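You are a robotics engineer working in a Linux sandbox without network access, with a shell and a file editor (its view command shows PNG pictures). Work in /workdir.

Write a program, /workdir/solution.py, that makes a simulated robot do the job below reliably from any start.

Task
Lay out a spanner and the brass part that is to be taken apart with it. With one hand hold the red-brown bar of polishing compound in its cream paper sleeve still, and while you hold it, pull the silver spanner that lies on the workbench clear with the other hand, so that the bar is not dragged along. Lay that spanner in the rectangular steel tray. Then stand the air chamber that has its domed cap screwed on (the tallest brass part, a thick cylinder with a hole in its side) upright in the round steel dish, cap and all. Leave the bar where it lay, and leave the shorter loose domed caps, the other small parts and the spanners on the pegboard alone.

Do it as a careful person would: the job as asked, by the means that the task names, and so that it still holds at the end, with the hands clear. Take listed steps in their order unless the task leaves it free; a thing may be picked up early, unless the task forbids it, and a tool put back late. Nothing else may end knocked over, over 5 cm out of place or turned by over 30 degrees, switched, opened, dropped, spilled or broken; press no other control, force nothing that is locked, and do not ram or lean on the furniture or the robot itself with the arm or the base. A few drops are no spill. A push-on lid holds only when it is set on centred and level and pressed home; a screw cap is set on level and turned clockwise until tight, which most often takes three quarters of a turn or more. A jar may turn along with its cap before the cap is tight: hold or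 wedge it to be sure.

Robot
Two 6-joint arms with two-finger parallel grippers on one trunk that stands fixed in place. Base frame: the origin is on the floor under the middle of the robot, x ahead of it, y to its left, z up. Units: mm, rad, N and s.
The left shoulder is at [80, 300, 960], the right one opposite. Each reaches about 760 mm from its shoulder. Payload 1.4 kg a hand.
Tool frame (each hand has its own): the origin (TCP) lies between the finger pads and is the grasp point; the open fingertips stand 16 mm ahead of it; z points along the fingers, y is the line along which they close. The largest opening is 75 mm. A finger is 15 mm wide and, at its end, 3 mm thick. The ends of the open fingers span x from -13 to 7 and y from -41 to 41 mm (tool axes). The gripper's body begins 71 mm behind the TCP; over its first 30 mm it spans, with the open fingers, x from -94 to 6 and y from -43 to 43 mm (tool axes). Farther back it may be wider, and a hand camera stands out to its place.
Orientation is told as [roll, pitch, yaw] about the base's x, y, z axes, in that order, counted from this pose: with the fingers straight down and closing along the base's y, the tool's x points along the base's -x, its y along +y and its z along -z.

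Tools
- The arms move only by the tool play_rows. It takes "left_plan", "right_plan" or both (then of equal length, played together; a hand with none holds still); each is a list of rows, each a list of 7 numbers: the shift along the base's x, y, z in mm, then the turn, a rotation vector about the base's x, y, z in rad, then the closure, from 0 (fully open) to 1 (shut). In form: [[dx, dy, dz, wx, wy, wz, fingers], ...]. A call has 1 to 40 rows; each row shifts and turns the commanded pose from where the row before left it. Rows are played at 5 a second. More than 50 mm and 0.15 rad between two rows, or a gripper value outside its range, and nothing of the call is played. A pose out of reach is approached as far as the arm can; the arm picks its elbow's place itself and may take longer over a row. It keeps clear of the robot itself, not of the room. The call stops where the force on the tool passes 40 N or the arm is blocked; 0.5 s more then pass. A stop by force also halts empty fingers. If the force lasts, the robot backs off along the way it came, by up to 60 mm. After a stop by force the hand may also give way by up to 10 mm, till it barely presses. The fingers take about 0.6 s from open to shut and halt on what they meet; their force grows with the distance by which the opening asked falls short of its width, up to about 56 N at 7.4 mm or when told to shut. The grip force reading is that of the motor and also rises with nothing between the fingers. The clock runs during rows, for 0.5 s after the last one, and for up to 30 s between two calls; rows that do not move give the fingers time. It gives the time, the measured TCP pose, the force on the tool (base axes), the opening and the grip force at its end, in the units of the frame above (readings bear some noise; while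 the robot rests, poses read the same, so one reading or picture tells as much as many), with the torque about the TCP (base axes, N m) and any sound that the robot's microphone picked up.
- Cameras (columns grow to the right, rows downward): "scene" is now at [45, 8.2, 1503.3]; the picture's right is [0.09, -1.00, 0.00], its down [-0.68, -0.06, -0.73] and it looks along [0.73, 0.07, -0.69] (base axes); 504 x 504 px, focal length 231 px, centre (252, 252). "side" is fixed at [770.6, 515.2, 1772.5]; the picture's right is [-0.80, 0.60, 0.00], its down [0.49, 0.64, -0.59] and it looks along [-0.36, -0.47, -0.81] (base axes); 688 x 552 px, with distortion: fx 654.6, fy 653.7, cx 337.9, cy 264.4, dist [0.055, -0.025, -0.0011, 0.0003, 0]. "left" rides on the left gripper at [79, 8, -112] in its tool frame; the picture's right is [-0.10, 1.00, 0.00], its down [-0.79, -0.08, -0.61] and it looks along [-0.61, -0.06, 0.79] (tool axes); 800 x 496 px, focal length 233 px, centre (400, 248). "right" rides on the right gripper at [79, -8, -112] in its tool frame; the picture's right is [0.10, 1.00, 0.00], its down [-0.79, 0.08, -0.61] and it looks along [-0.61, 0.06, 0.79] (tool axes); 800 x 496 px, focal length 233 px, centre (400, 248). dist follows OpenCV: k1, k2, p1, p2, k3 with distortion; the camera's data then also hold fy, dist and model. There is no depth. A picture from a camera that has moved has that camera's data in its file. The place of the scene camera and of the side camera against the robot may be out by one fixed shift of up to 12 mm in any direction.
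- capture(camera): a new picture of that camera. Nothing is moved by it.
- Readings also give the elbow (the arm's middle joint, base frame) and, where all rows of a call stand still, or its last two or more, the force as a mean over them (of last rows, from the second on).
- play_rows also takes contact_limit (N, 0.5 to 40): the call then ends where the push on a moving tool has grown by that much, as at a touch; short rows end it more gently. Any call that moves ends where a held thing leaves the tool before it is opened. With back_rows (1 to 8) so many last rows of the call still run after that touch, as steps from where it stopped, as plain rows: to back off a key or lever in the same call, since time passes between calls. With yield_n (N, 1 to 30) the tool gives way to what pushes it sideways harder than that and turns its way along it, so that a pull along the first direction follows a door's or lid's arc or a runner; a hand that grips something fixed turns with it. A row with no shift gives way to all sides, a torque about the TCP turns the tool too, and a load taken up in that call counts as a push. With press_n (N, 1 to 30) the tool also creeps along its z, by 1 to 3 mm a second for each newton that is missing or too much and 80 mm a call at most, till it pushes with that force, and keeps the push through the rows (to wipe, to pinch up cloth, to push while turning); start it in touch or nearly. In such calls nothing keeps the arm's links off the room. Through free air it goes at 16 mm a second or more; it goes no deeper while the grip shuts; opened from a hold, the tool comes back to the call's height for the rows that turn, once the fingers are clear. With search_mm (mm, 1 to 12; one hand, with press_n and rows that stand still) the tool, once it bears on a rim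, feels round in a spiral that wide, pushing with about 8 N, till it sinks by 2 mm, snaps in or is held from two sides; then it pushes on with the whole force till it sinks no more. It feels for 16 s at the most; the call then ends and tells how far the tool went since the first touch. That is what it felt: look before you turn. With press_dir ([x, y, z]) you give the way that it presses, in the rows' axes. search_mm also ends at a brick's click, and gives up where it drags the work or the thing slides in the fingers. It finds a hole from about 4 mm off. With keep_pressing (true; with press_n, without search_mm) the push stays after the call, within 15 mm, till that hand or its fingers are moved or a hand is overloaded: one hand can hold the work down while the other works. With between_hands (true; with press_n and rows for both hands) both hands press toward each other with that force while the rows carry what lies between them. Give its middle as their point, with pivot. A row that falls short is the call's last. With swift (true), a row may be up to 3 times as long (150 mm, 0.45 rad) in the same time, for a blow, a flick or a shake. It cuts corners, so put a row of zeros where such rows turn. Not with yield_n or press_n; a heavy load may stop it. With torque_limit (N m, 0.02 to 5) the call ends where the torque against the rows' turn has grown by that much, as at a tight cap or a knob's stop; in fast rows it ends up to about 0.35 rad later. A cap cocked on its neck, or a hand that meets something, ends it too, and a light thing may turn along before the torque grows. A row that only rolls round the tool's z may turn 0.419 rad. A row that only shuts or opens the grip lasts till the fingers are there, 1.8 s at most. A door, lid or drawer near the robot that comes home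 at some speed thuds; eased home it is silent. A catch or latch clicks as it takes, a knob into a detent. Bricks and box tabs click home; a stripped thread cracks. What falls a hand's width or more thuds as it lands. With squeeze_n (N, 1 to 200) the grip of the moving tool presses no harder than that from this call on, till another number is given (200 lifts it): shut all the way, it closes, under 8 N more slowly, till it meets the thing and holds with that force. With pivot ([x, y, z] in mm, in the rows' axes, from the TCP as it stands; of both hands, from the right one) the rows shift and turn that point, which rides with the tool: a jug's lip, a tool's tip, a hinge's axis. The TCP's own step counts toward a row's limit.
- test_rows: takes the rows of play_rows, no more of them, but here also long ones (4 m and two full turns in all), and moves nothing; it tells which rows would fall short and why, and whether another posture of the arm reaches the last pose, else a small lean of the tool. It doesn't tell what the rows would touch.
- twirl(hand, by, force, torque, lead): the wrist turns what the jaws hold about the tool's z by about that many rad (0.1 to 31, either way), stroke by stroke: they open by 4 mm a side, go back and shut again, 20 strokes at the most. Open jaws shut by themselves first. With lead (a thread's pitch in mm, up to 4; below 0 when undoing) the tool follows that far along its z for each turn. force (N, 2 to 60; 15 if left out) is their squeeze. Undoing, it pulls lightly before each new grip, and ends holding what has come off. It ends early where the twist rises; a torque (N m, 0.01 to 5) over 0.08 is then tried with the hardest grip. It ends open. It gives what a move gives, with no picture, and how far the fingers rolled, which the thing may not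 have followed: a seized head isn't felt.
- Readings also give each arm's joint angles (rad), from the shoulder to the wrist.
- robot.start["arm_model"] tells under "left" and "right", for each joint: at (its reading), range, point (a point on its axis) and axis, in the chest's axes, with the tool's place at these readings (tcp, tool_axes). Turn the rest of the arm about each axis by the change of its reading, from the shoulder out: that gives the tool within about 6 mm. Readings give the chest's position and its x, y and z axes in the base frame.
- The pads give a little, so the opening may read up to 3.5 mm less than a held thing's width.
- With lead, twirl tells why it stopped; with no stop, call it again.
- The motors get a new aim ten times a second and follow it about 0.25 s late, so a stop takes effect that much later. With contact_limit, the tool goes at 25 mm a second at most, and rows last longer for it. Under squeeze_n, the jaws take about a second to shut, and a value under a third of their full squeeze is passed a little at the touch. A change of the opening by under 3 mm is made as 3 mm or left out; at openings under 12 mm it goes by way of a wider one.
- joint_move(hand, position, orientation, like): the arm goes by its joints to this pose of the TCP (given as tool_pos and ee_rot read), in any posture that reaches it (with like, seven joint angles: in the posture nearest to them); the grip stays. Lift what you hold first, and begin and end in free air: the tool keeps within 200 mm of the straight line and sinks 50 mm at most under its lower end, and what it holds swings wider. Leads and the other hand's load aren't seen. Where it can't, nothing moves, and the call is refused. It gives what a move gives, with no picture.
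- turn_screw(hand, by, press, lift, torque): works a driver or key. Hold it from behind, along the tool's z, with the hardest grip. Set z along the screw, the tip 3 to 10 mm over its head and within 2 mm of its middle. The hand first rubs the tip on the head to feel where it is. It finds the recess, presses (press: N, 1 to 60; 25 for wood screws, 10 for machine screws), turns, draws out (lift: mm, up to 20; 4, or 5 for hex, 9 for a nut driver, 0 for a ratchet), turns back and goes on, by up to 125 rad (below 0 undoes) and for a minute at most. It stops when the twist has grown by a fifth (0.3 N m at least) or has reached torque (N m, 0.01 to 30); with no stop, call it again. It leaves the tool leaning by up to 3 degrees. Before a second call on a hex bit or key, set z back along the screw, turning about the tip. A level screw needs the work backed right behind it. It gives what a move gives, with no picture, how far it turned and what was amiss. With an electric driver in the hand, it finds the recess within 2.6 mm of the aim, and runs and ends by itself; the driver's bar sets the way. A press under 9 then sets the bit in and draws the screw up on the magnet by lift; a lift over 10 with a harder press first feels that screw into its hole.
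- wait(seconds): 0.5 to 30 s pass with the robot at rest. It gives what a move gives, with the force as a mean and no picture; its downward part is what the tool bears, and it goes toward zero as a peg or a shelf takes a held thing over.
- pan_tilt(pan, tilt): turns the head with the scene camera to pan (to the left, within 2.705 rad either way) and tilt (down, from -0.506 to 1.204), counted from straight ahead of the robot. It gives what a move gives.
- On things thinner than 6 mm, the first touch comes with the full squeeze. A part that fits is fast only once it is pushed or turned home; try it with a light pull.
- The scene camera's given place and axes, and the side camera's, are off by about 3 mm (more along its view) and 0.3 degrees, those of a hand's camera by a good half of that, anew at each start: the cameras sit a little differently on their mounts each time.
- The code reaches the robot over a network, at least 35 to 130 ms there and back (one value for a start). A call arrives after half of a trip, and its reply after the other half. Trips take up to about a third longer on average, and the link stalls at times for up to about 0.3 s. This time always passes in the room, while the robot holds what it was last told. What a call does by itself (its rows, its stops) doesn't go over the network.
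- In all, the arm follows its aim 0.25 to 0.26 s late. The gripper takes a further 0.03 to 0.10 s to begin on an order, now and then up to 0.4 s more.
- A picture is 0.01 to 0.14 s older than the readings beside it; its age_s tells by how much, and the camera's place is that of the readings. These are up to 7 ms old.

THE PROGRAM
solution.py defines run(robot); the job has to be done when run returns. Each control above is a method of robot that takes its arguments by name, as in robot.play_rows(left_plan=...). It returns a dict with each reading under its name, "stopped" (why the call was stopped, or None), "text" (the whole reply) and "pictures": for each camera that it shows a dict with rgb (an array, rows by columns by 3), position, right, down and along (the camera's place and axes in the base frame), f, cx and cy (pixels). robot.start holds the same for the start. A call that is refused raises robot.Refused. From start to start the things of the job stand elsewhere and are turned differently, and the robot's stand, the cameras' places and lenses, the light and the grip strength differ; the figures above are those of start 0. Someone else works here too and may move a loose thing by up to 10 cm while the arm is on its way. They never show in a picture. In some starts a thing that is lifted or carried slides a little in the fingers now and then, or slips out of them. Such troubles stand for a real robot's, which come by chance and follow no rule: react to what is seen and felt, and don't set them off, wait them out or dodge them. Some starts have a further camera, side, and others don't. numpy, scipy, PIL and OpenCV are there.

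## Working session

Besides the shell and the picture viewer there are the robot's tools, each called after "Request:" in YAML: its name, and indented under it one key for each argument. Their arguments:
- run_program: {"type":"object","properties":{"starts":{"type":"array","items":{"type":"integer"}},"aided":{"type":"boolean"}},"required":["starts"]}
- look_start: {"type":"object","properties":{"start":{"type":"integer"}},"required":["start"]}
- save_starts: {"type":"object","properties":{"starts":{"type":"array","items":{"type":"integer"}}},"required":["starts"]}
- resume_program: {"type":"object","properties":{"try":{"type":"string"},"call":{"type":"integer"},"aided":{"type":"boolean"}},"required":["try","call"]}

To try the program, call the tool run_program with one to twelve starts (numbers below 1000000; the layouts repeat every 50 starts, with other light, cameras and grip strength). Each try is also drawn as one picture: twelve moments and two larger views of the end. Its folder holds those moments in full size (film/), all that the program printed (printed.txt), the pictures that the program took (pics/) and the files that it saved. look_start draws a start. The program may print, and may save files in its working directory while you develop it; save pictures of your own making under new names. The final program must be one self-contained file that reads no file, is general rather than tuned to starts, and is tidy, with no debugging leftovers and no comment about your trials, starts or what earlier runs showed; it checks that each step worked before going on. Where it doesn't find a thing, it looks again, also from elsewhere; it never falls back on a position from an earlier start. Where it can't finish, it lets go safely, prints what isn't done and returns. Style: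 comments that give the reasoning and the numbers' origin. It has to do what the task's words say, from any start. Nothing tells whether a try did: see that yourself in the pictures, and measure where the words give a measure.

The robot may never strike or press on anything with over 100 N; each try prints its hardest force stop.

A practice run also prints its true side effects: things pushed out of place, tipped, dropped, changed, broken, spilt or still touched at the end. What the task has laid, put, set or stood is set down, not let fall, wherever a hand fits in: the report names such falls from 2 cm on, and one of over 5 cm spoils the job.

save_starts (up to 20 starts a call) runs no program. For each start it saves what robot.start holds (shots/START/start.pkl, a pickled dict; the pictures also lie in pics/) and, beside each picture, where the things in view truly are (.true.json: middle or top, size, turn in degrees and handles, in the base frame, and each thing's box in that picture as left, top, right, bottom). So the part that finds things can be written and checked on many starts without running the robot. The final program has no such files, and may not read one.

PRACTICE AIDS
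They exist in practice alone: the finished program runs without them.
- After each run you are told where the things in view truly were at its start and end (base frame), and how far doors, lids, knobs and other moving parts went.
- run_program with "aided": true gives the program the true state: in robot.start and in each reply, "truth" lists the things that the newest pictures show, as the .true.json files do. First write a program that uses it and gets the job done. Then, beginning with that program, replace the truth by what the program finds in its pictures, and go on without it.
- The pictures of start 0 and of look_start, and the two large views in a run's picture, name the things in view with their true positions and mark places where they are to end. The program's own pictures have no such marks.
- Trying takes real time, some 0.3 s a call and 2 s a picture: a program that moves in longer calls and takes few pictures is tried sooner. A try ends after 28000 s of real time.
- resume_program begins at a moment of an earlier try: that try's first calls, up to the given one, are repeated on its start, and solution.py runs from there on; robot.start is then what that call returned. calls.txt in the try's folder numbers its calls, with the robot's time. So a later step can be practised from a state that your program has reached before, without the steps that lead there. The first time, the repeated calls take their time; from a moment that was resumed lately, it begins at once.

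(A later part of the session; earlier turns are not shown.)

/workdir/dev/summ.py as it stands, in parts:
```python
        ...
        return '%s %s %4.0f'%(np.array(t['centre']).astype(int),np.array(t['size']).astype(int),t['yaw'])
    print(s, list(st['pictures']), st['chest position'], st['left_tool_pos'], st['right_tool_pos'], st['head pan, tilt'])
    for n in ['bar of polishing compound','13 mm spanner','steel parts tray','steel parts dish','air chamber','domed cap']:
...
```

View /tmp/a.png

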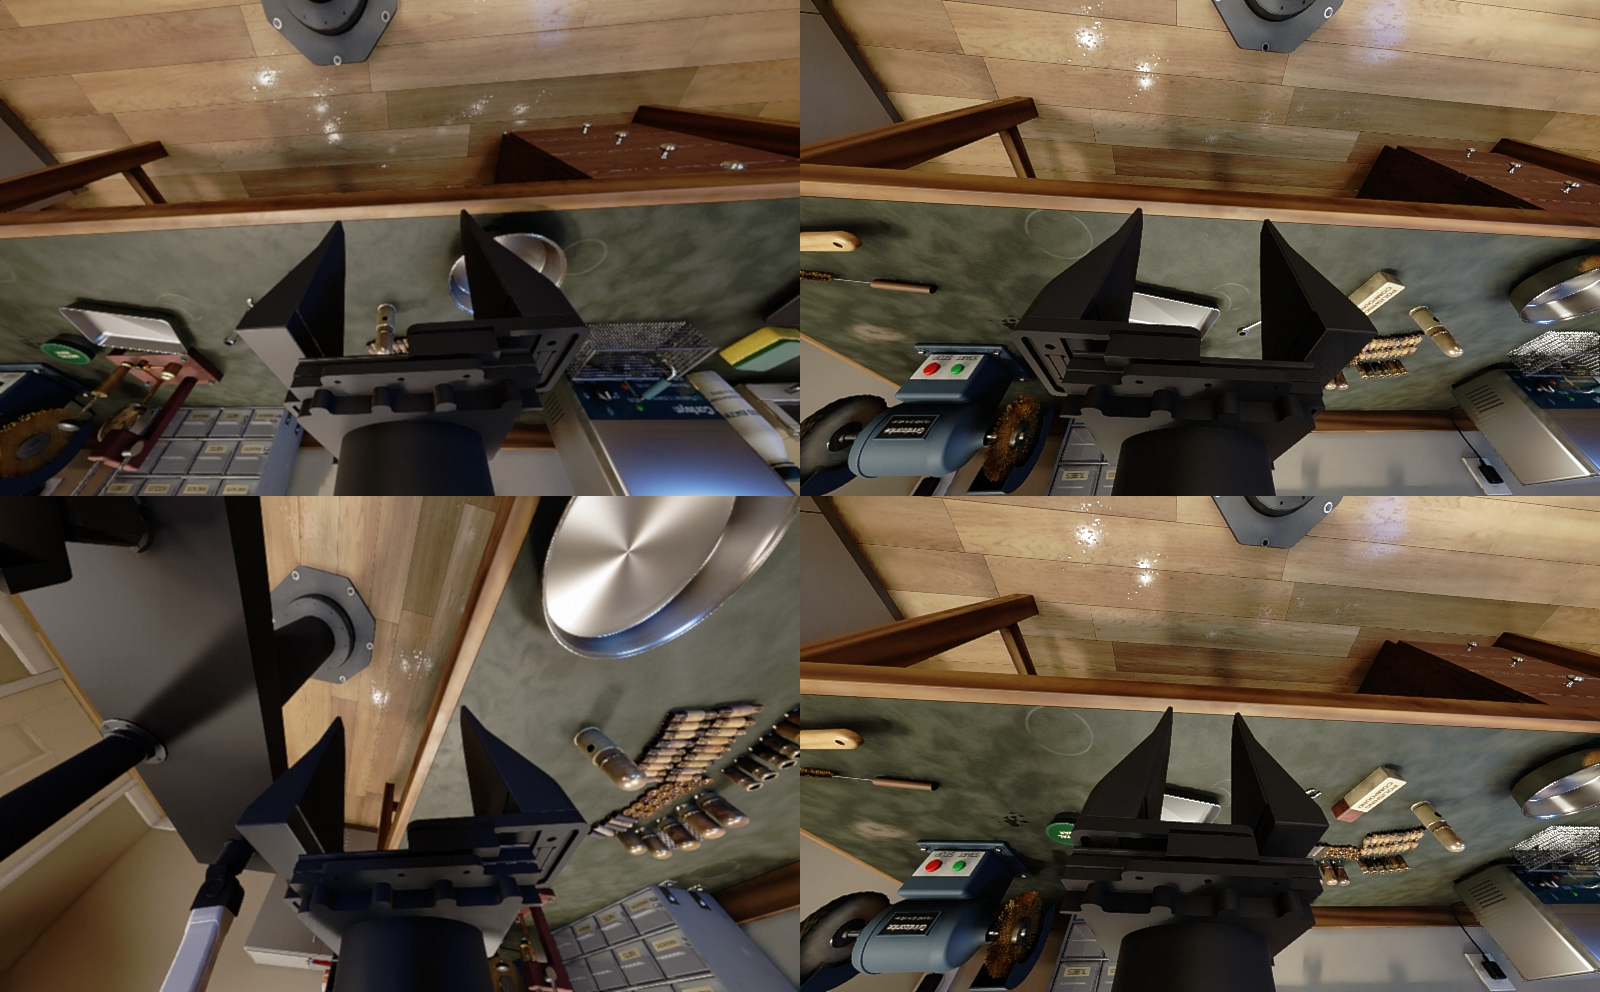

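View /workdir/runs/003_start0/film.png

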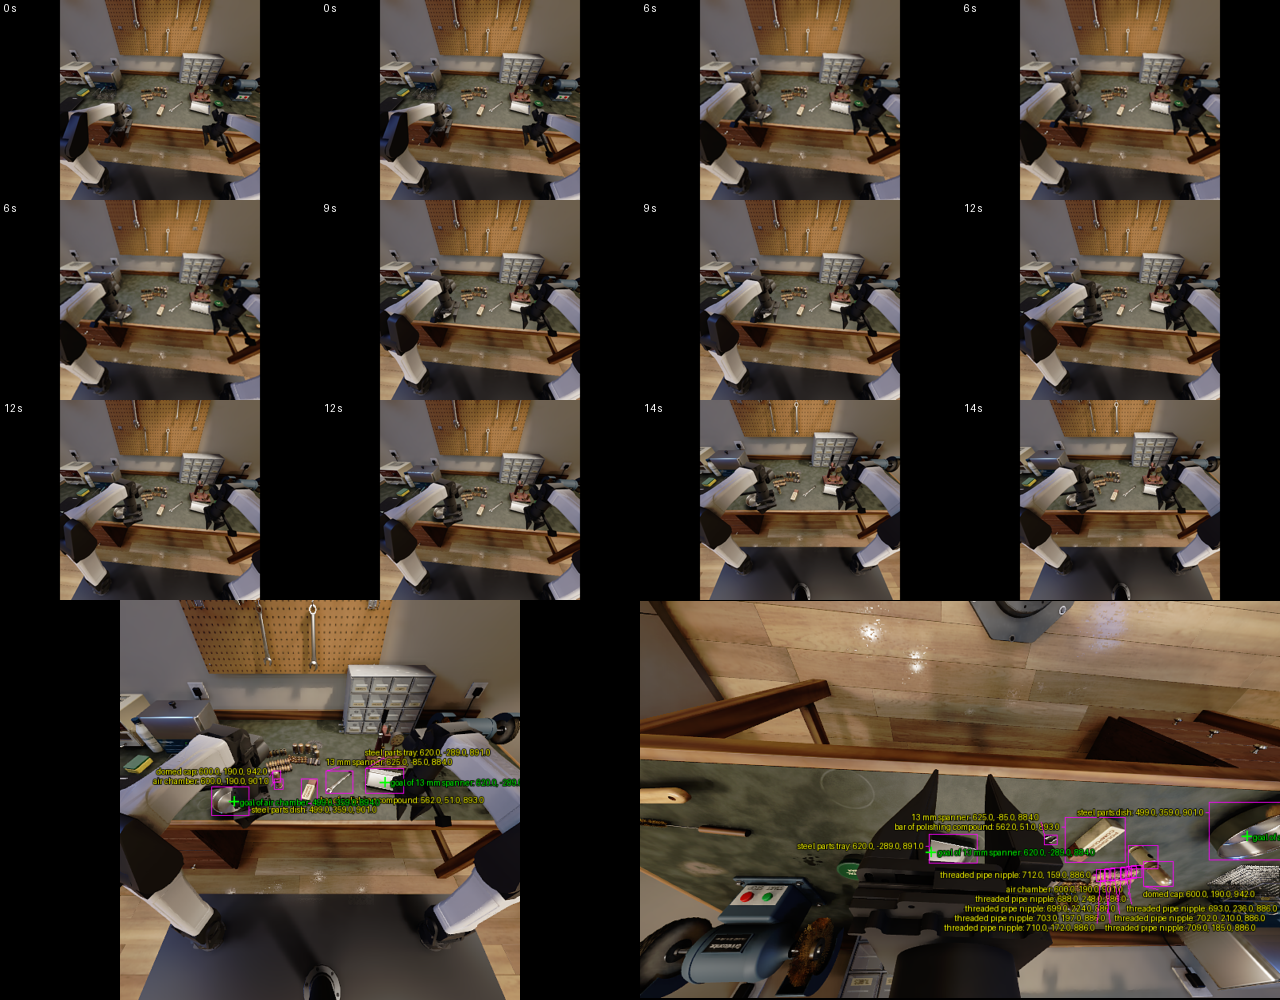

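```bash
cd /workdir; cat > dev/core.py <<'E'
import numpy as np, pickle
from scipy.spatial.transform import Rotation as Rot
np.set_printoptions(precision=3,suppress=True,linewidth=170)
R0=np.diag([-1.,1.,-1.])
UP=np.array([0,0,1.])
def unit(v): return v/np.linalg.norm(v,axis=-1,keepdims=True)
def rpy2R(r): return Rot.from_euler('xyz',r).as_matrix()@R0
def R2rpy(R): return Rot.from_matrix(R@R0.T).as_euler('xyz')
def rv(v): return Rot.from_rotvec(v).as_matrix()
def log(R): return Rot.from_matrix(R).as_rotvec()
class Kin:
    # own angles: yaw, shoulder, elbow, wrist pitch, wrist yaw, roll
    L2,L3,B3,L4,L6,X6=264.,np.hypot(245,60),np.arctan2(60,245),74.,166.2,44.
    LO=np.array([-2.58,-1.536,0.035,-1.536,-1.536,-2.059]); HI=np.array([2.58,2.059,3.054,1.536,1.536,2.059])
    def __init__(s,hand): s.base=np.array([60.,300. if hand=='left' else -300.,960.]); s.hand=hand
    def ik(s,p,R):
        x,z=R[...,0],R[...,2]
        W=p-s.X6*x-s.L6*z-s.base
        yaw=np.arctan2(W[...,1],W[...,0])
        e=np.stack([np.cos(yaw),np.sin(yaw),0*yaw],-1); n=np.cross(UP,e)
        q5=np.arcsin(np.clip((z*n).sum(-1),-1,1))
        pitch=np.arctan2((z*e).sum(-1),z[...,2])%(2*np.pi)  # from up, forward
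        r=(W*e).sum(-1)-20-s.L4*np.sin(pitch); h=W[...,2]-s.L4*np.cos(pitch)
        d=np.hypot(r,h)
        c=(d*d-s.L2**2-s.L3**2)/(2*s.L2*s.L3)
        bend=np.arccos(np.clip(c,-1,1))
        q2=np.arctan2(r,h)-np.arctan2(s.L3*np.sin(bend),s.L2+s.L3*np.cos(bend))
        q3=bend+s.B3
        q4=pitch-q2-q3
        x0=np.cos(pitch)[...,None]*e-np.sin(pitch)[...,None]*UP
        q6=np.arctan2((np.cross(x0,x)*z).sum(-1),(x0*x).sum(-1))
        q=np.stack([yaw,q2,q3,q4,q5,q6],-1)
        return q,s.L2+s.L3-d
    def fk(s,q,full=False):
        q=np.asarray(q,float)
        yaw,q2,q3,q4,q5,q6=np.moveaxis(q,-1,0)
        e=np.stack([np.cos(yaw),np.sin(yaw),0*yaw],-1); n=np.cross(UP,e)
        D=lambda a: np.sin(a)[...,None]*e+np.cos(a)[...,None]*UP
        S=s.base+20*e; E=S+s.L2*D(q2); J4=E+s.L3*D(q2+q3-s.B3); pitch=q2+q3+q4
        W=J4+s.L4*D(pitch)
        z=np.cos(q5)[...,None]*D(pitch)+np.sin(q5)[...,None]*n
        x0=D(pitch+np.pi/2)
        x=np.cos(q6)[...,None]*x0+np.sin(q6)[...,None]*np.cross(z,x0)
        R=np.stack([x,np.cross(z,x),z],-1); p=W+s.L6*z+s.X6*x
        return (p,R,S,E,J4,W) if full else (p,R)
    def margin(s,q): return np.minimum(q-s.LO,s.HI-q).min(-1)
def look_pose(z,xhint):
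    z=unit(np.array(z,float)); x=np.array(xhint,float); x=unit(x-z*(x@z))
    return np.stack([x,np.cross(z,x),z],1)
class Bot:
    def __init__(s,robot):
        s.r=robot; s.last=robot.start; s.kin={h:Kin(h) for h in('left','right')}; s.grip={'left':0.,'right':0.}; s.log=[]
    def pose(s,h): return np.array(s.last[h+'_tool_pos']),rpy2R(s.last[h+'_ee_rot'])
    def rows(s,h,p,R,joint=False,step=45,astep=0.14,n=None):
        p0,R0_=s.pose(h); k=s.kin[h]
        t=np.linspace(0,1,201)
        if joint:
            qa=k.ik(p0,R0_)[0]; qb=k.ik(p,R)[0]; P,Rs=k.fk(qa+t[:,None]*(qb-qa))
        else:
            P=p0+t[:,None]*(p-p0); Rs=rv(t[:,None]*log(R@R0_.T))@R0_
        c=np.maximum(np.linalg.norm(np.diff(P,axis=0),axis=1)/step,np.linalg.norm(log(Rs[1:]@Rs[:-1].transpose(0,2,1)),axis=1)/astep)
        c=np.r_[0,np.cumsum(c)]; m=max(1,int(np.ceil(c[-1]*1.05)))
        i=np.searchsorted(c,np.linspace(0,c[-1],m+1)); i[0]=0;i[-1]=200
        return [list(P[b]-P[a])+list(log(Rs[b]@Rs[a].T))+[s.grip[h]] for a,b in zip(i[:-1],i[1:])]
    def play(s,plans,**kw):
        n=max(len(v) for v in plans.values())
        plans={h+'_plan':[[float(x) for x in r] for r in v]+[[0.]*6+[s.grip[h]]]*(n-len(v)) for h,v in plans.items()}
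        for i in range(0,n,40):
            s.last=s.r.play_rows(**{k:v[i:i+40] for k,v in plans.items()},**kw)
            extra={k:v for k,v in s.last.items() if 'hand' in k}
            if s.last['stopped'] or extra: print('   !!',s.last['stopped'],extra)
        return s.last
    def go(s,h,p,R,joint=False,step=45,**kw):
        return s.play({h:s.rows(h,np.array(p,float),R,joint,step)},**kw)
    def cap(s,c,tag=''):
        r=s.r.capture(camera=c); pic=dict(r['pictures'][c]); pic['read']={k:v for k,v in s.last.items() if k not in('pictures','text','truth')}; pic['truth']=r.get('truth'); pic['cam']=c; pic['tag']=tag
        s.log.append(pic); return pic
    def save(s): pickle.dump(s.log,open('log.pkl','wb'))
E
python3 - <<'E'
import sys; sys.path.insert(0,'dev')
from core import *
L=pickle.load(open('runs/003_start0/log.pkl','rb'))
for tag,r in L:
    if tag in('start','mid','turn'):
        for h in('left','right'):
            k=Kin(h); p=np.array(r[h+'_tool_pos']);R=rpy2R(r[h+'_ee_rot']); q,sl=k.ik(p,R); print(h,q,sl,r[h+'_joint angles'],np.abs(k.fk(q)[0]-p).max())
# workspace: tips at the bench, closing axis azimuth relative to radial; minimal |tilt of closing axis| and pitch
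k=Kin('right')
pit=np.radians(np.arange(-70,71,5)); til=np.radians(np.arange(-30,31,2.5))
print('rows: radius; cols: angle of the object axis from radial; entry: min closing tilt/pitch')
angs=np.arange(0,91,15)
print('    ',angs)
for rad in range(380,740,20):
    out=[]
    for a in angs:
        best=None
        for flip in (0,np.pi):
            A=np.radians(a)+flip
            P,T=np.meshgrid(pit,til)
            R=Rot.from_euler('ZXY',np.stack([A+0*P.ravel(),T.ravel(),-P.ravel()],1)).as_matrix()@R0
            tip=k.base+[rad,0,-78]
            p=tip-16*R[...,2]
            q,sl=k.ik(p,R); q2,sl2=k.ik(p+[-15,0,30],R)
            cam=p+R@np.array([79,0,-112.]); body=p+R@np.array([-94,0,-71.])
            ok=(sl>4)&(k.margin(q)>0.04)&(sl2>2)&(k.margin(q2)>0.02)&(cam[:,2]>905)&(body[:,2]>895)
            if ok.any():
                c=np.abs(T.ravel())*10+np.abs(P.ravel())+1e3*~ok; i=c.argmin()
                if best is None or c[i]<best[0]: best=(c[i],np.degrees(T.ravel()[i]),np.degrees(P.ravel()[i]),flip>0)
        out.append('   ---   ' if best is None else '%4.0f/%3.0f%s'%(best[1],best[2],'f' if best[3] else ' '))
    print(rad,' '.join(out))
E
```

```text
left [ 0.005  0.135  2.065  0.93  -0.007  0.003] 200.21034076621146 [-0.005, 0.136, 0.0, 2.063, 0.932, 1.564, -0.003] 1.1368683772161603e-13
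right [-0.005  0.137  2.067  0.935  0.007 -0.005] 200.63335020840145 [-0.005, 0.138, 0.0, 2.066, 0.935, 1.564, -0.003] 3.410605131648481e-13
left [-0.206  0.241  1.347  1.515 -0.009 -0.205] 77.02905599236368 [0.206, 0.241, 0.0, 1.347, 1.515, 1.562, 0.206] 4.547473508864641e-13
right [0.144 0.212 1.386 1.528 0.009 0.14 ] 82.32208209114981 [0.145, 0.211, 0.0, 1.386, 1.529, 1.562, 0.14] 5.684341886080802e-14
left [-0.351  0.188  1.422  1.522 -0.014  0.942] 87.50153421398466 [0.351, 0.187, 0.0, 1.424, 1.52, 1.557, -0.942] 2.2737367544323206e-13
right [0.144 0.213 1.385 1.528 0.01  0.146] 82.28398765294969 [0.143, 0.211, 0.0, 1.388, 1.527, 1.562, 0.147] 2.2737367544323206e-13
rows: radius; cols: angle of the object axis from radial; entry: min closing tilt/pitch
     [ 0 15 30 45 60 75 90]
380    0/  0     0/  0     0/  0     0/  0     0/  0     0/  0     0/  0 
400    0/  0     0/  0     0/  0     0/  0     0/  0     0/  0     0/  0 
420    0/  0     0/  0     0/  0     0/  0     0/  0     0/  0     0/  0 
440    0/  0     0/  0     0/  0     0/  0     0/  0     0/  0     0/  0 
460    0/  5     0/  5     0/  5     0/  5     0/  0     0/  0     0/  0 
480    0/ 10     0/ 10     0/  5     0/  5     0/  0f    0/  0f    0/  0 
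500    0/ 15     0/ 15     0/ 15     0/ 15     0/  0f    0/  0f   -2/  0 
520    0/ 15     0/ 15     0/ 20     0/ 20     0/ -5f    0/-15f   -5/  0 
540    0/ 20     0/ 20     0/ 20     0/ 25     0/-10f    2/-25f  -10/  0 
560    0/ 25     0/ 25     0/ 25     0/ 30     0/-20f    7/-25f  -15/  0 
580    0/ 30     0/ 30     0/ 30     0/ 35     0/-30f   12/-20f  -18/  5 
600    0/ 35     0/ 35     0/ 35     0/ 45     5/-35f   18/-15f  -22/  0 
620    0/ 40     0/ 40     0/ 40    -2/ 45    10/-35f   22/-10f  -28/  0 
640    0/ 40     0/ 45     0/ 45   -10/ 45    15/-35f   28/-10f  -30/  5 
660    0/ 45    -2/ 45   -10/ 45   -15/ 45    22/-30f    ---       ---   
680    ---     -20/ 45   -20/ 45   -22/ 45    28/-35f    ---       ---   
700    ---       ---     -30/ 45   -30/ 45     ---       ---       ---   
720    ---       ---       ---       ---       ---       ---       ---   
```

```bash
cd /workdir; cat > solution.py <<'E'
import sys; sys.path.insert(0,'/workdir/dev')
from core import *
def run(robot):
    b=Bot(robot); k=b.kin['left']
    p,R=b.pose('left'); b.go('left',p+[0,0,110],R)
    c=robot.start['pictures']['side']
    z=unit(np.array([0.914,0,-0.405]))
    R=look_pose(z,c['along'])
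    for roll in (0,90,-88):
        Rr=R@rv([0,0,np.radians(roll)]); p=np.array([640,290,1270.])+44*Rr[:,0]
        print(k.ik(p,Rr))
        b.go('left',p,Rr,joint=True); b.cap('side','shape')
        if roll==0:
            b.grip['left']=1; b.play({'left':[[0]*6+[1]]*4}); b.cap('side','shape'); b.cap('left','shut')
            b.grip['left']=0; b.play({'left':[[0]*6+[0]]*4})
    # survey poses
    def P(h,x,y,zz,yaw,pitch,tilt=0):
        R=Rot.from_euler('ZXY',np.radians([yaw,tilt,-pitch])).as_matrix()@R0
        q,sl=b.kin[h].ik(np.array([x,y,zz],float),R); print(h,x,y,zz,yaw,pitch,q,sl,b.kin[h].margin(q))
        if sl<2 or b.kin[h].margin(q)<0.02: print('skip'); return
        b.go(h,[x,y,zz],R,joint=True); b.cap(h,'survey')
    for a in [(450,300,1100,0,30),(520,200,1080,-20,30),(520,50,1060,-30,35),(540,50,980,-20,35),(550,50,940,-20,35),(500,50,1000,-30,20),(450,150,1000,-80,5),(450,150,1000,40,5),(480,350,1020,0,15),(560,200,1020,-10,35),(300,480,1030,40,10)]: P('left',*a)
    p,R=b.pose('right'); b.go('right',p+[0,0,110],R)
    for a in [(450,-300,1100,0,30),(520,-200,1080,20,30),(540,-80,1040,30,35),(580,-80,960,30,35),(560,-280,1000,0,30),(590,-290,950,0,30),(450,-150,1000,80,5),(450,-150,1000,-40,5),(450,-50,950,30,10),(300,-480,1030,-40,10)]: P('right',*a)
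    b.last=robot.pan_tilt(pan=0,tilt=0.9); b.cap('scene','clear'); b.cap('side','clear')
    b.save()
E
```

```text
(no output)
```

Request:
run_program:
  starts: [0]
  aided: true

```text
start 0: the program ran to its end; ended at 41 s after 45 calls; force stops 0; side effects: none; picture: runs/004_start0/film.png
truly, at the start (base frame, mm): bar of polishing compound middle [562.0, 51.0, 893.0], turned -15.0 degrees; 13 mm spanner middle [625.0, -85.0, 884.0], turned 137.0 degrees; parts tray top [620.0, -289.0, 884.0], turned -106.0 degrees; air chamber middle [600.0, 190.0, 901.0], turned -90.0 degrees; dish top [499.0, 359.0, 894.0], turned -149.0 degrees; steel parts dish middle [499.0, 359.0, 901.0], turned -149.0 degrees; steel parts tray middle [620.0, -289.0, 891.0], turned -106.0 degrees; domed cap middle [600.0, 190.0, 942.0], turned -90.0 degrees; threaded pipe nipple middle [688.0, 248.0, 886.0], turned -77.0 degrees; threaded pipe nipple middle [693.0, 236.0, 886.0], turned -77.0 degrees; threaded pipe nipple middle [699.0, 224.0, 886.0], turned -77.0 degrees; threaded pipe nipple middle [702.0, 210.0, 886.0], turned -81.0 degrees; threaded pipe nipple middle [703.0, 197.0, 886.0], turned -81.0 degrees; tin of wax middle [680.0, -470.0, 891.0], turned -90.0 degrees; lid of the wax tin middle [680.0, -470.0, 900.0], turned -90.0 degrees; threaded pipe nipple middle [709.0, 185.0, 886.0], turned -79.0 degrees
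truly, at the end (base frame, mm): bar of polishing compound middle [562.0, 51.0, 893.0], turned -15.0 degrees; 13 mm spanner middle [625.0, -85.0, 884.0], turned 137.0 degrees; parts tray top [620.0, -289.0, 884.0], turned -106.0 degrees; air chamber middle [600.0, 190.0, 901.0], turned -90.0 degrees; dish top [499.0, 359.0, 894.0], turned -149.0 degrees; steel parts dish middle [499.0, 359.0, 901.0], turned -149.0 degrees; brass tube brush middle [560.0, -739.0, 887.0], turned -98.0 degrees; wire brush middle [470.0, -780.0, 900.0], turned -84.0 degrees; lid of the wax tin middle [680.0, -470.0, 900.0], turned -90.0 degrees; steel parts tray middle [620.0, -289.0, 891.0], turned -106.0 degrees; tin of wax middle [680.0, -470.0, 891.0], turned -90.0 degrees; domed cap middle [600.0, 190.0, 942.0], turned -90.0 degrees; bristles of the tube brush middle [549.0, -804.0, 889.0], slid to -0.0 (shut 0.0, open 3.0); bristles of the tube brush middle [553.0, -804.0, 889.0], slid to -0.0 (shut 0.0, open 3.0); hand pump middle [730.0, -380.0, 1003.0], slid to -0.0 (shut 0.0, open 40.0)
truly, parts that move: vent button slides from 0 (shut) to 4 (open) mm: -0 at the start, -0 to -0 on the way, -0 at the end; sealing pad slides from 0 (shut) to 13 (open) mm: -0 at the start, -0 to -0 on the way, -0 at the end; hand pump slides from 0 (shut) to 40 (open) mm: -0 at the start, -0 to -0 on the way, -0 at the end; clamp ram slides from 0 (shut) to 32 (open) mm: 0 at the start, 0 to 0 on the way, 0 at the end; clamp lever turns from 0 (shut) to 90 (open) degrees: 0 at the start, 0 to 0 on the way, 0 at the end; gauge needle turns from 0 (shut) to 275 (open) degrees: -0 at the start, -0 to -0 on the way, -0 at the end; bristles of the tube brush slides from 0 (shut) to 3 (open) mm: -0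 at the start, -0 to -0 on the way, -0 at the end
5792109702))
(array([-0.023,  0.696,  0.24 ,  1.052,  0.021, -2.036]), np.float64(-14.660905792109702))
   !! None {'left hand out of reach, approached as far as the arm can': 'row 11 (row 11: the arm is stretched; short by 6.0 mm and 0.122 rad)'}
left 450 300 1100 0 30 [0.    0.24  1.104 1.274 0.    0.   ] 47.34633996489339 0.2618198646736465
left 520 200 1080 -20 30 [-0.2    0.649  0.573  1.4   -0.074  0.129] 7.146064431836066 0.13603572689369714
left 520 50 1060 -30 35 [-0.495  0.826  0.382  1.323 -0.017  0.024] 1.29245705044832 0.21291216597570273
skip
left 540 50 980 -20 35 [-0.496  0.707  0.938  0.89   0.084 -0.121] 31.097123474385512 0.6456409121099115
left 550 50 940 -20 35 [-0.487  0.735  1.051  0.749  0.079 -0.113] 41.864995814326505 0.7868846779615024
left 500 50 1000 -30 20 [-0.516  1.008  0.24   1.544 -0.002  0.007] -10.145995811101102 -0.00815794571243078
skip
left 450 150 1000 -80 5 [-0.425  0.709  0.767  1.616 -0.072  0.969] 17.82491209479025 -0.0801113748582154
skip
left 450 150 1000 40 5 [-0.308  0.704  0.776  1.615  0.074 -1.004] 18.395336181575146 -0.07915414197851467
skip
left 480 350 1020 0 15 [ 0.119  0.582  0.893  1.406 -0.031  0.115] 27.271056634730712 0.1302472820767695
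left 560 200 1020 -10 35 [-0.2    0.574  0.996  0.961  0.015 -0.021] 36.42266105047378 0.5748646118602623
left 300 480 1030 40 10 [ 0.646  0.133  1.469  1.366  0.009 -0.051] 94.30806074670869 0.16995926514755233
right 450 -300 1100 0 30 [0.    0.24  1.104 1.274 0.    0.   ] 47.34633996489339 0.2618198646736465
right 520 -200 1080 20 30 [ 0.2    0.649  0.573  1.4    0.074 -0.129] 7.146064431836066 0.13603572689369714
right 540 -80 1040 30 35 [ 0.418  0.743  0.626  1.164  0.061 -0.087] 9.578860002794784 0.37220328802885794
right 580 -80 960 30 35 [ 0.386  0.833  0.8    0.902  0.079 -0.113] 20.046535906018732 0.633698353486598
right 560 -280 1000 0 30 [ 0.044  0.614  0.98   1.024 -0.022  0.038] 34.88967897484986 0.5116568422008343
right 590 -290 950 0 30 [ 0.021  0.735  0.98   0.903 -0.01   0.018] 34.8963559053837 0.6328726031820017
right 450 -150 1000 80 5 [ 0.425  0.709  0.767  1.616  0.072 -0.969] 17.82491209479025 -0.0801113748582154
skip
right 450 -150 1000 -40 5 [ 0.308  0.704  0.776  1.615 -0.074  1.004] 18.395336181575146 -0.07915414197851467
skip
right 450 -50 950 30 10 [ 0.569  0.862  0.699  1.406 -0.008  0.044] 13.493213269443231 0.12967719032848213
right 300 -480 1030 -40 10 [-0.646  0.133  1.469  1.366 -0.009  0.051] 94.30806074670869 0.16995926514755233
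```

```bash
cd /workdir; cat > dev/viz.py <<'E'
import numpy as np, cv2, pickle
from core import *
def camR(c): return np.stack([c['right'],c['down'],c['along']],1)
def proj(c,P):
    X=(np.asarray(P,float)-c['position'])@camR(c); x=X[...,:2]/X[...,2:]
    if c.get('dist') is not None:
        d=c['dist']; r2=(x**2).sum(-1,keepdims=True); x=x*(1+d[0]*r2+d[1]*r2*r2)
    return x*c['f']+[c['cx'],c['cy']]
def tile(ims,n):
    h=max(i.shape[0] for i in ims); w=max(i.shape[1] for i in ims)
    ims=[cv2.copyMakeBorder(i,0,h-i.shape[0],0,w-i.shape[1],0) for i in ims]
    while len(ims)%n: ims.append(np.zeros_like(ims[0]))
    return np.vstack([np.hstack(ims[i:i+n]) for i in range(0,len(ims),n)])
def save(f,im): cv2.imwrite(f,np.ascontiguousarray(im[...,::-1]))
E
python3 - <<'E'
import sys; sys.path.insert(0,'dev')
from viz import *
L=pickle.load(open('runs/004_start0/log.pkl','rb'))
out=[]
S=[c for c in L if c['tag']=='shape']
for c,ax,off in ((S[0],1,-44),(S[1],1,-44),(S[2],0,0),(S[3],0,0)):
    p=np.array(c['read']['left_tool_pos']);R=rpy2R(c['read']['left_ee_rot'])
    u=np.arange(-150,130,0.6); w=np.arange(-290,40,0.6); U,W=np.meshgrid(u,w)
    T=np.zeros(U.shape+(3,)); T[...,ax]=U; T[...,2]=W; T[...,1-ax]=off
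    m=proj(c,p+T@R.T).astype(np.float32)
    im=cv2.remap((255*(c['rgb']/255.)**0.55).astype(np.uint8),m[...,0],m[...,1],cv2.INTER_CUBIC)
    for a in range(-150,130,50):
        x=int((a+150)/0.6); im[::4,x]=(255,255,0); cv2.putText(im,str(a),(x,12),0,0.4,(255,0,0),1)
    for a in range(-250,40,50):
        y=int((a+290)/0.6); im[y,::4]=(255,255,0); cv2.putText(im,str(a),(0,y),0,0.4,(255,0,0),1)
    out.append(im)
save('/tmp/a.png',tile(out,4))
E
```

```text
(no output)
```

View /tmp/a.png

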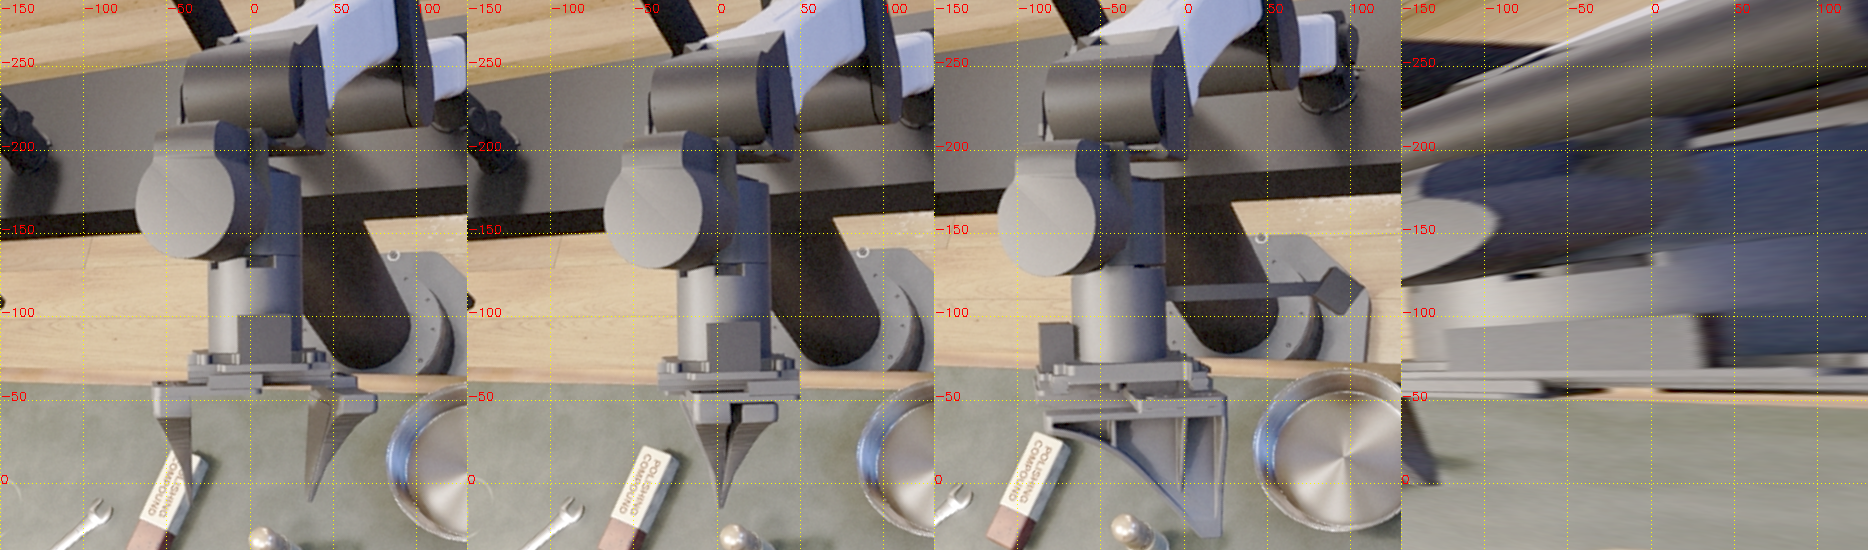

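```bash
cd /workdir; python3 - <<'E'
import sys; sys.path.insert(0,'dev')
from viz import *
L=pickle.load(open('runs/004_start0/log.pkl','rb'))
S=[c for c in L if c['tag']=='survey']
print(len(S))
out=[]
for i in (1,3,5,8,10,12):
    c=S[i]; im=c['rgb'].copy()
    for P in ([562,51,906],[625,-85,885],[600,190,967],[600,190,880],[499,359,884],[620,-289,882]):
        u=proj(c,P); cv2.circle(im,tuple(int(x) for x in u),4,(255,0,255),1)
    out.append(im)
save('/tmp/a.png',tile(out,2))
E
```

```text
15
```

View /tmp/a.png

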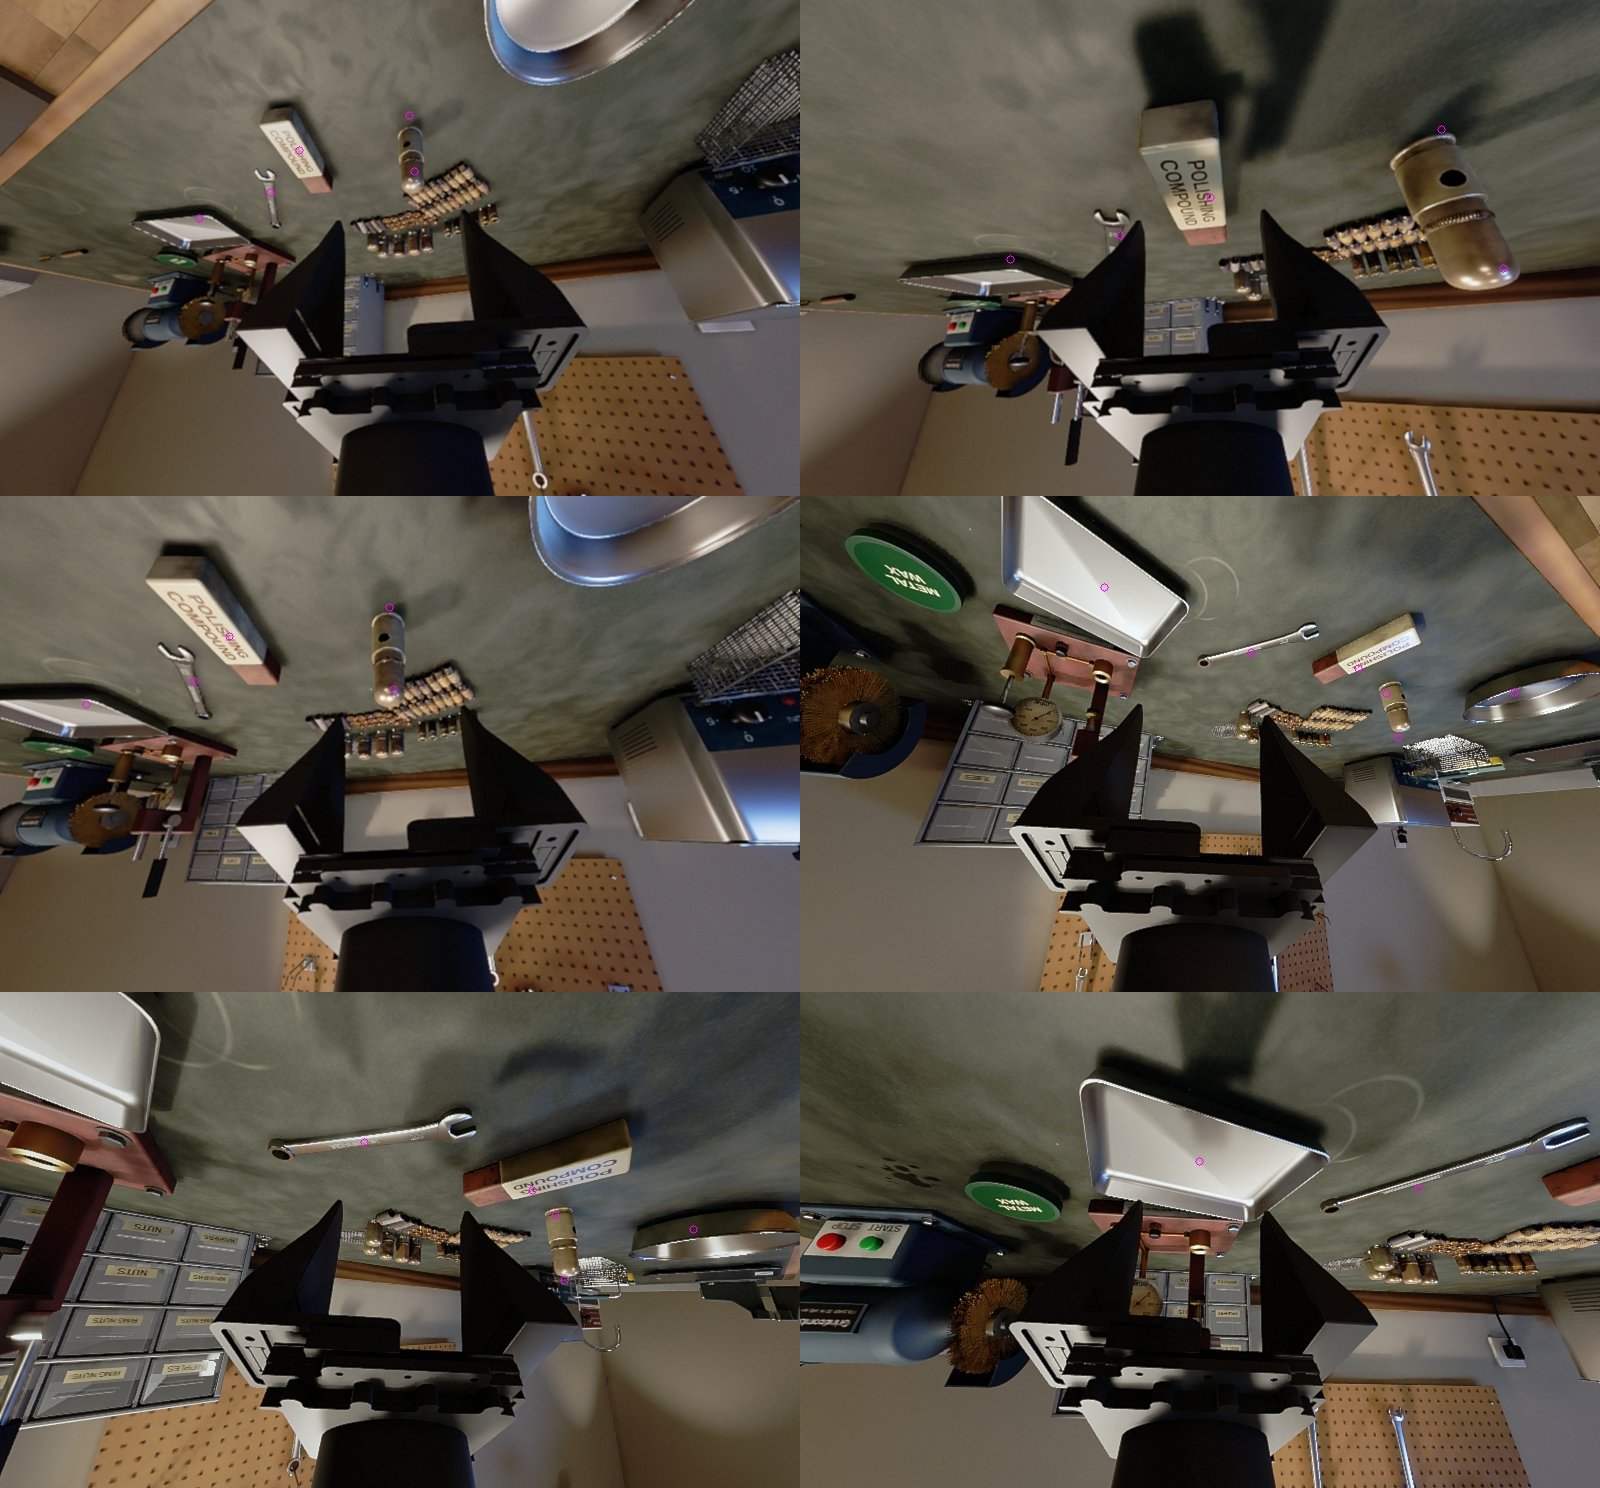

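```bash
cd /workdir; cat >> dev/viz.py <<'E'
def ortho(c,box=(330,900,-500,500),res=1.5,z=880,img=None):
    xs=np.arange(box[1],box[0],-res); ys=np.arange(box[3],box[2],-res); Y,X=np.meshgrid(ys,xs)
    P=np.stack([X,Y,z+0*X],-1); m=proj(c,P).astype(np.float32); m[((P-c['position'])@c['along'])<10]=-100
    return cv2.remap(c['rgb'] if img is None else img,m[...,0],m[...,1],cv2.INTER_CUBIC)
E
python3 - <<'E'
import sys; sys.path.insert(0,'dev')
from viz import *
L=pickle.load(open('runs/004_start0/log.pkl','rb'))
S=[c for c in L if c['tag']=='survey']; C=[c for c in L if c['tag']=='clear']
out=[]
for c in (C[0],C[1],S[1],S[8]):
    o=ortho(c); g=np.log(o.astype(np.float32).mean(2)+8); hp=cv2.GaussianBlur(g,(0,0),1.5)-cv2.GaussianBlur(g,(0,0),10)
    out+=[o,np.repeat(np.clip(128+hp*1200,0,255).astype(np.uint8)[...,None],3,2)]
save('/tmp/a.png',tile(out,2))
E
```

```text
(no output)
```

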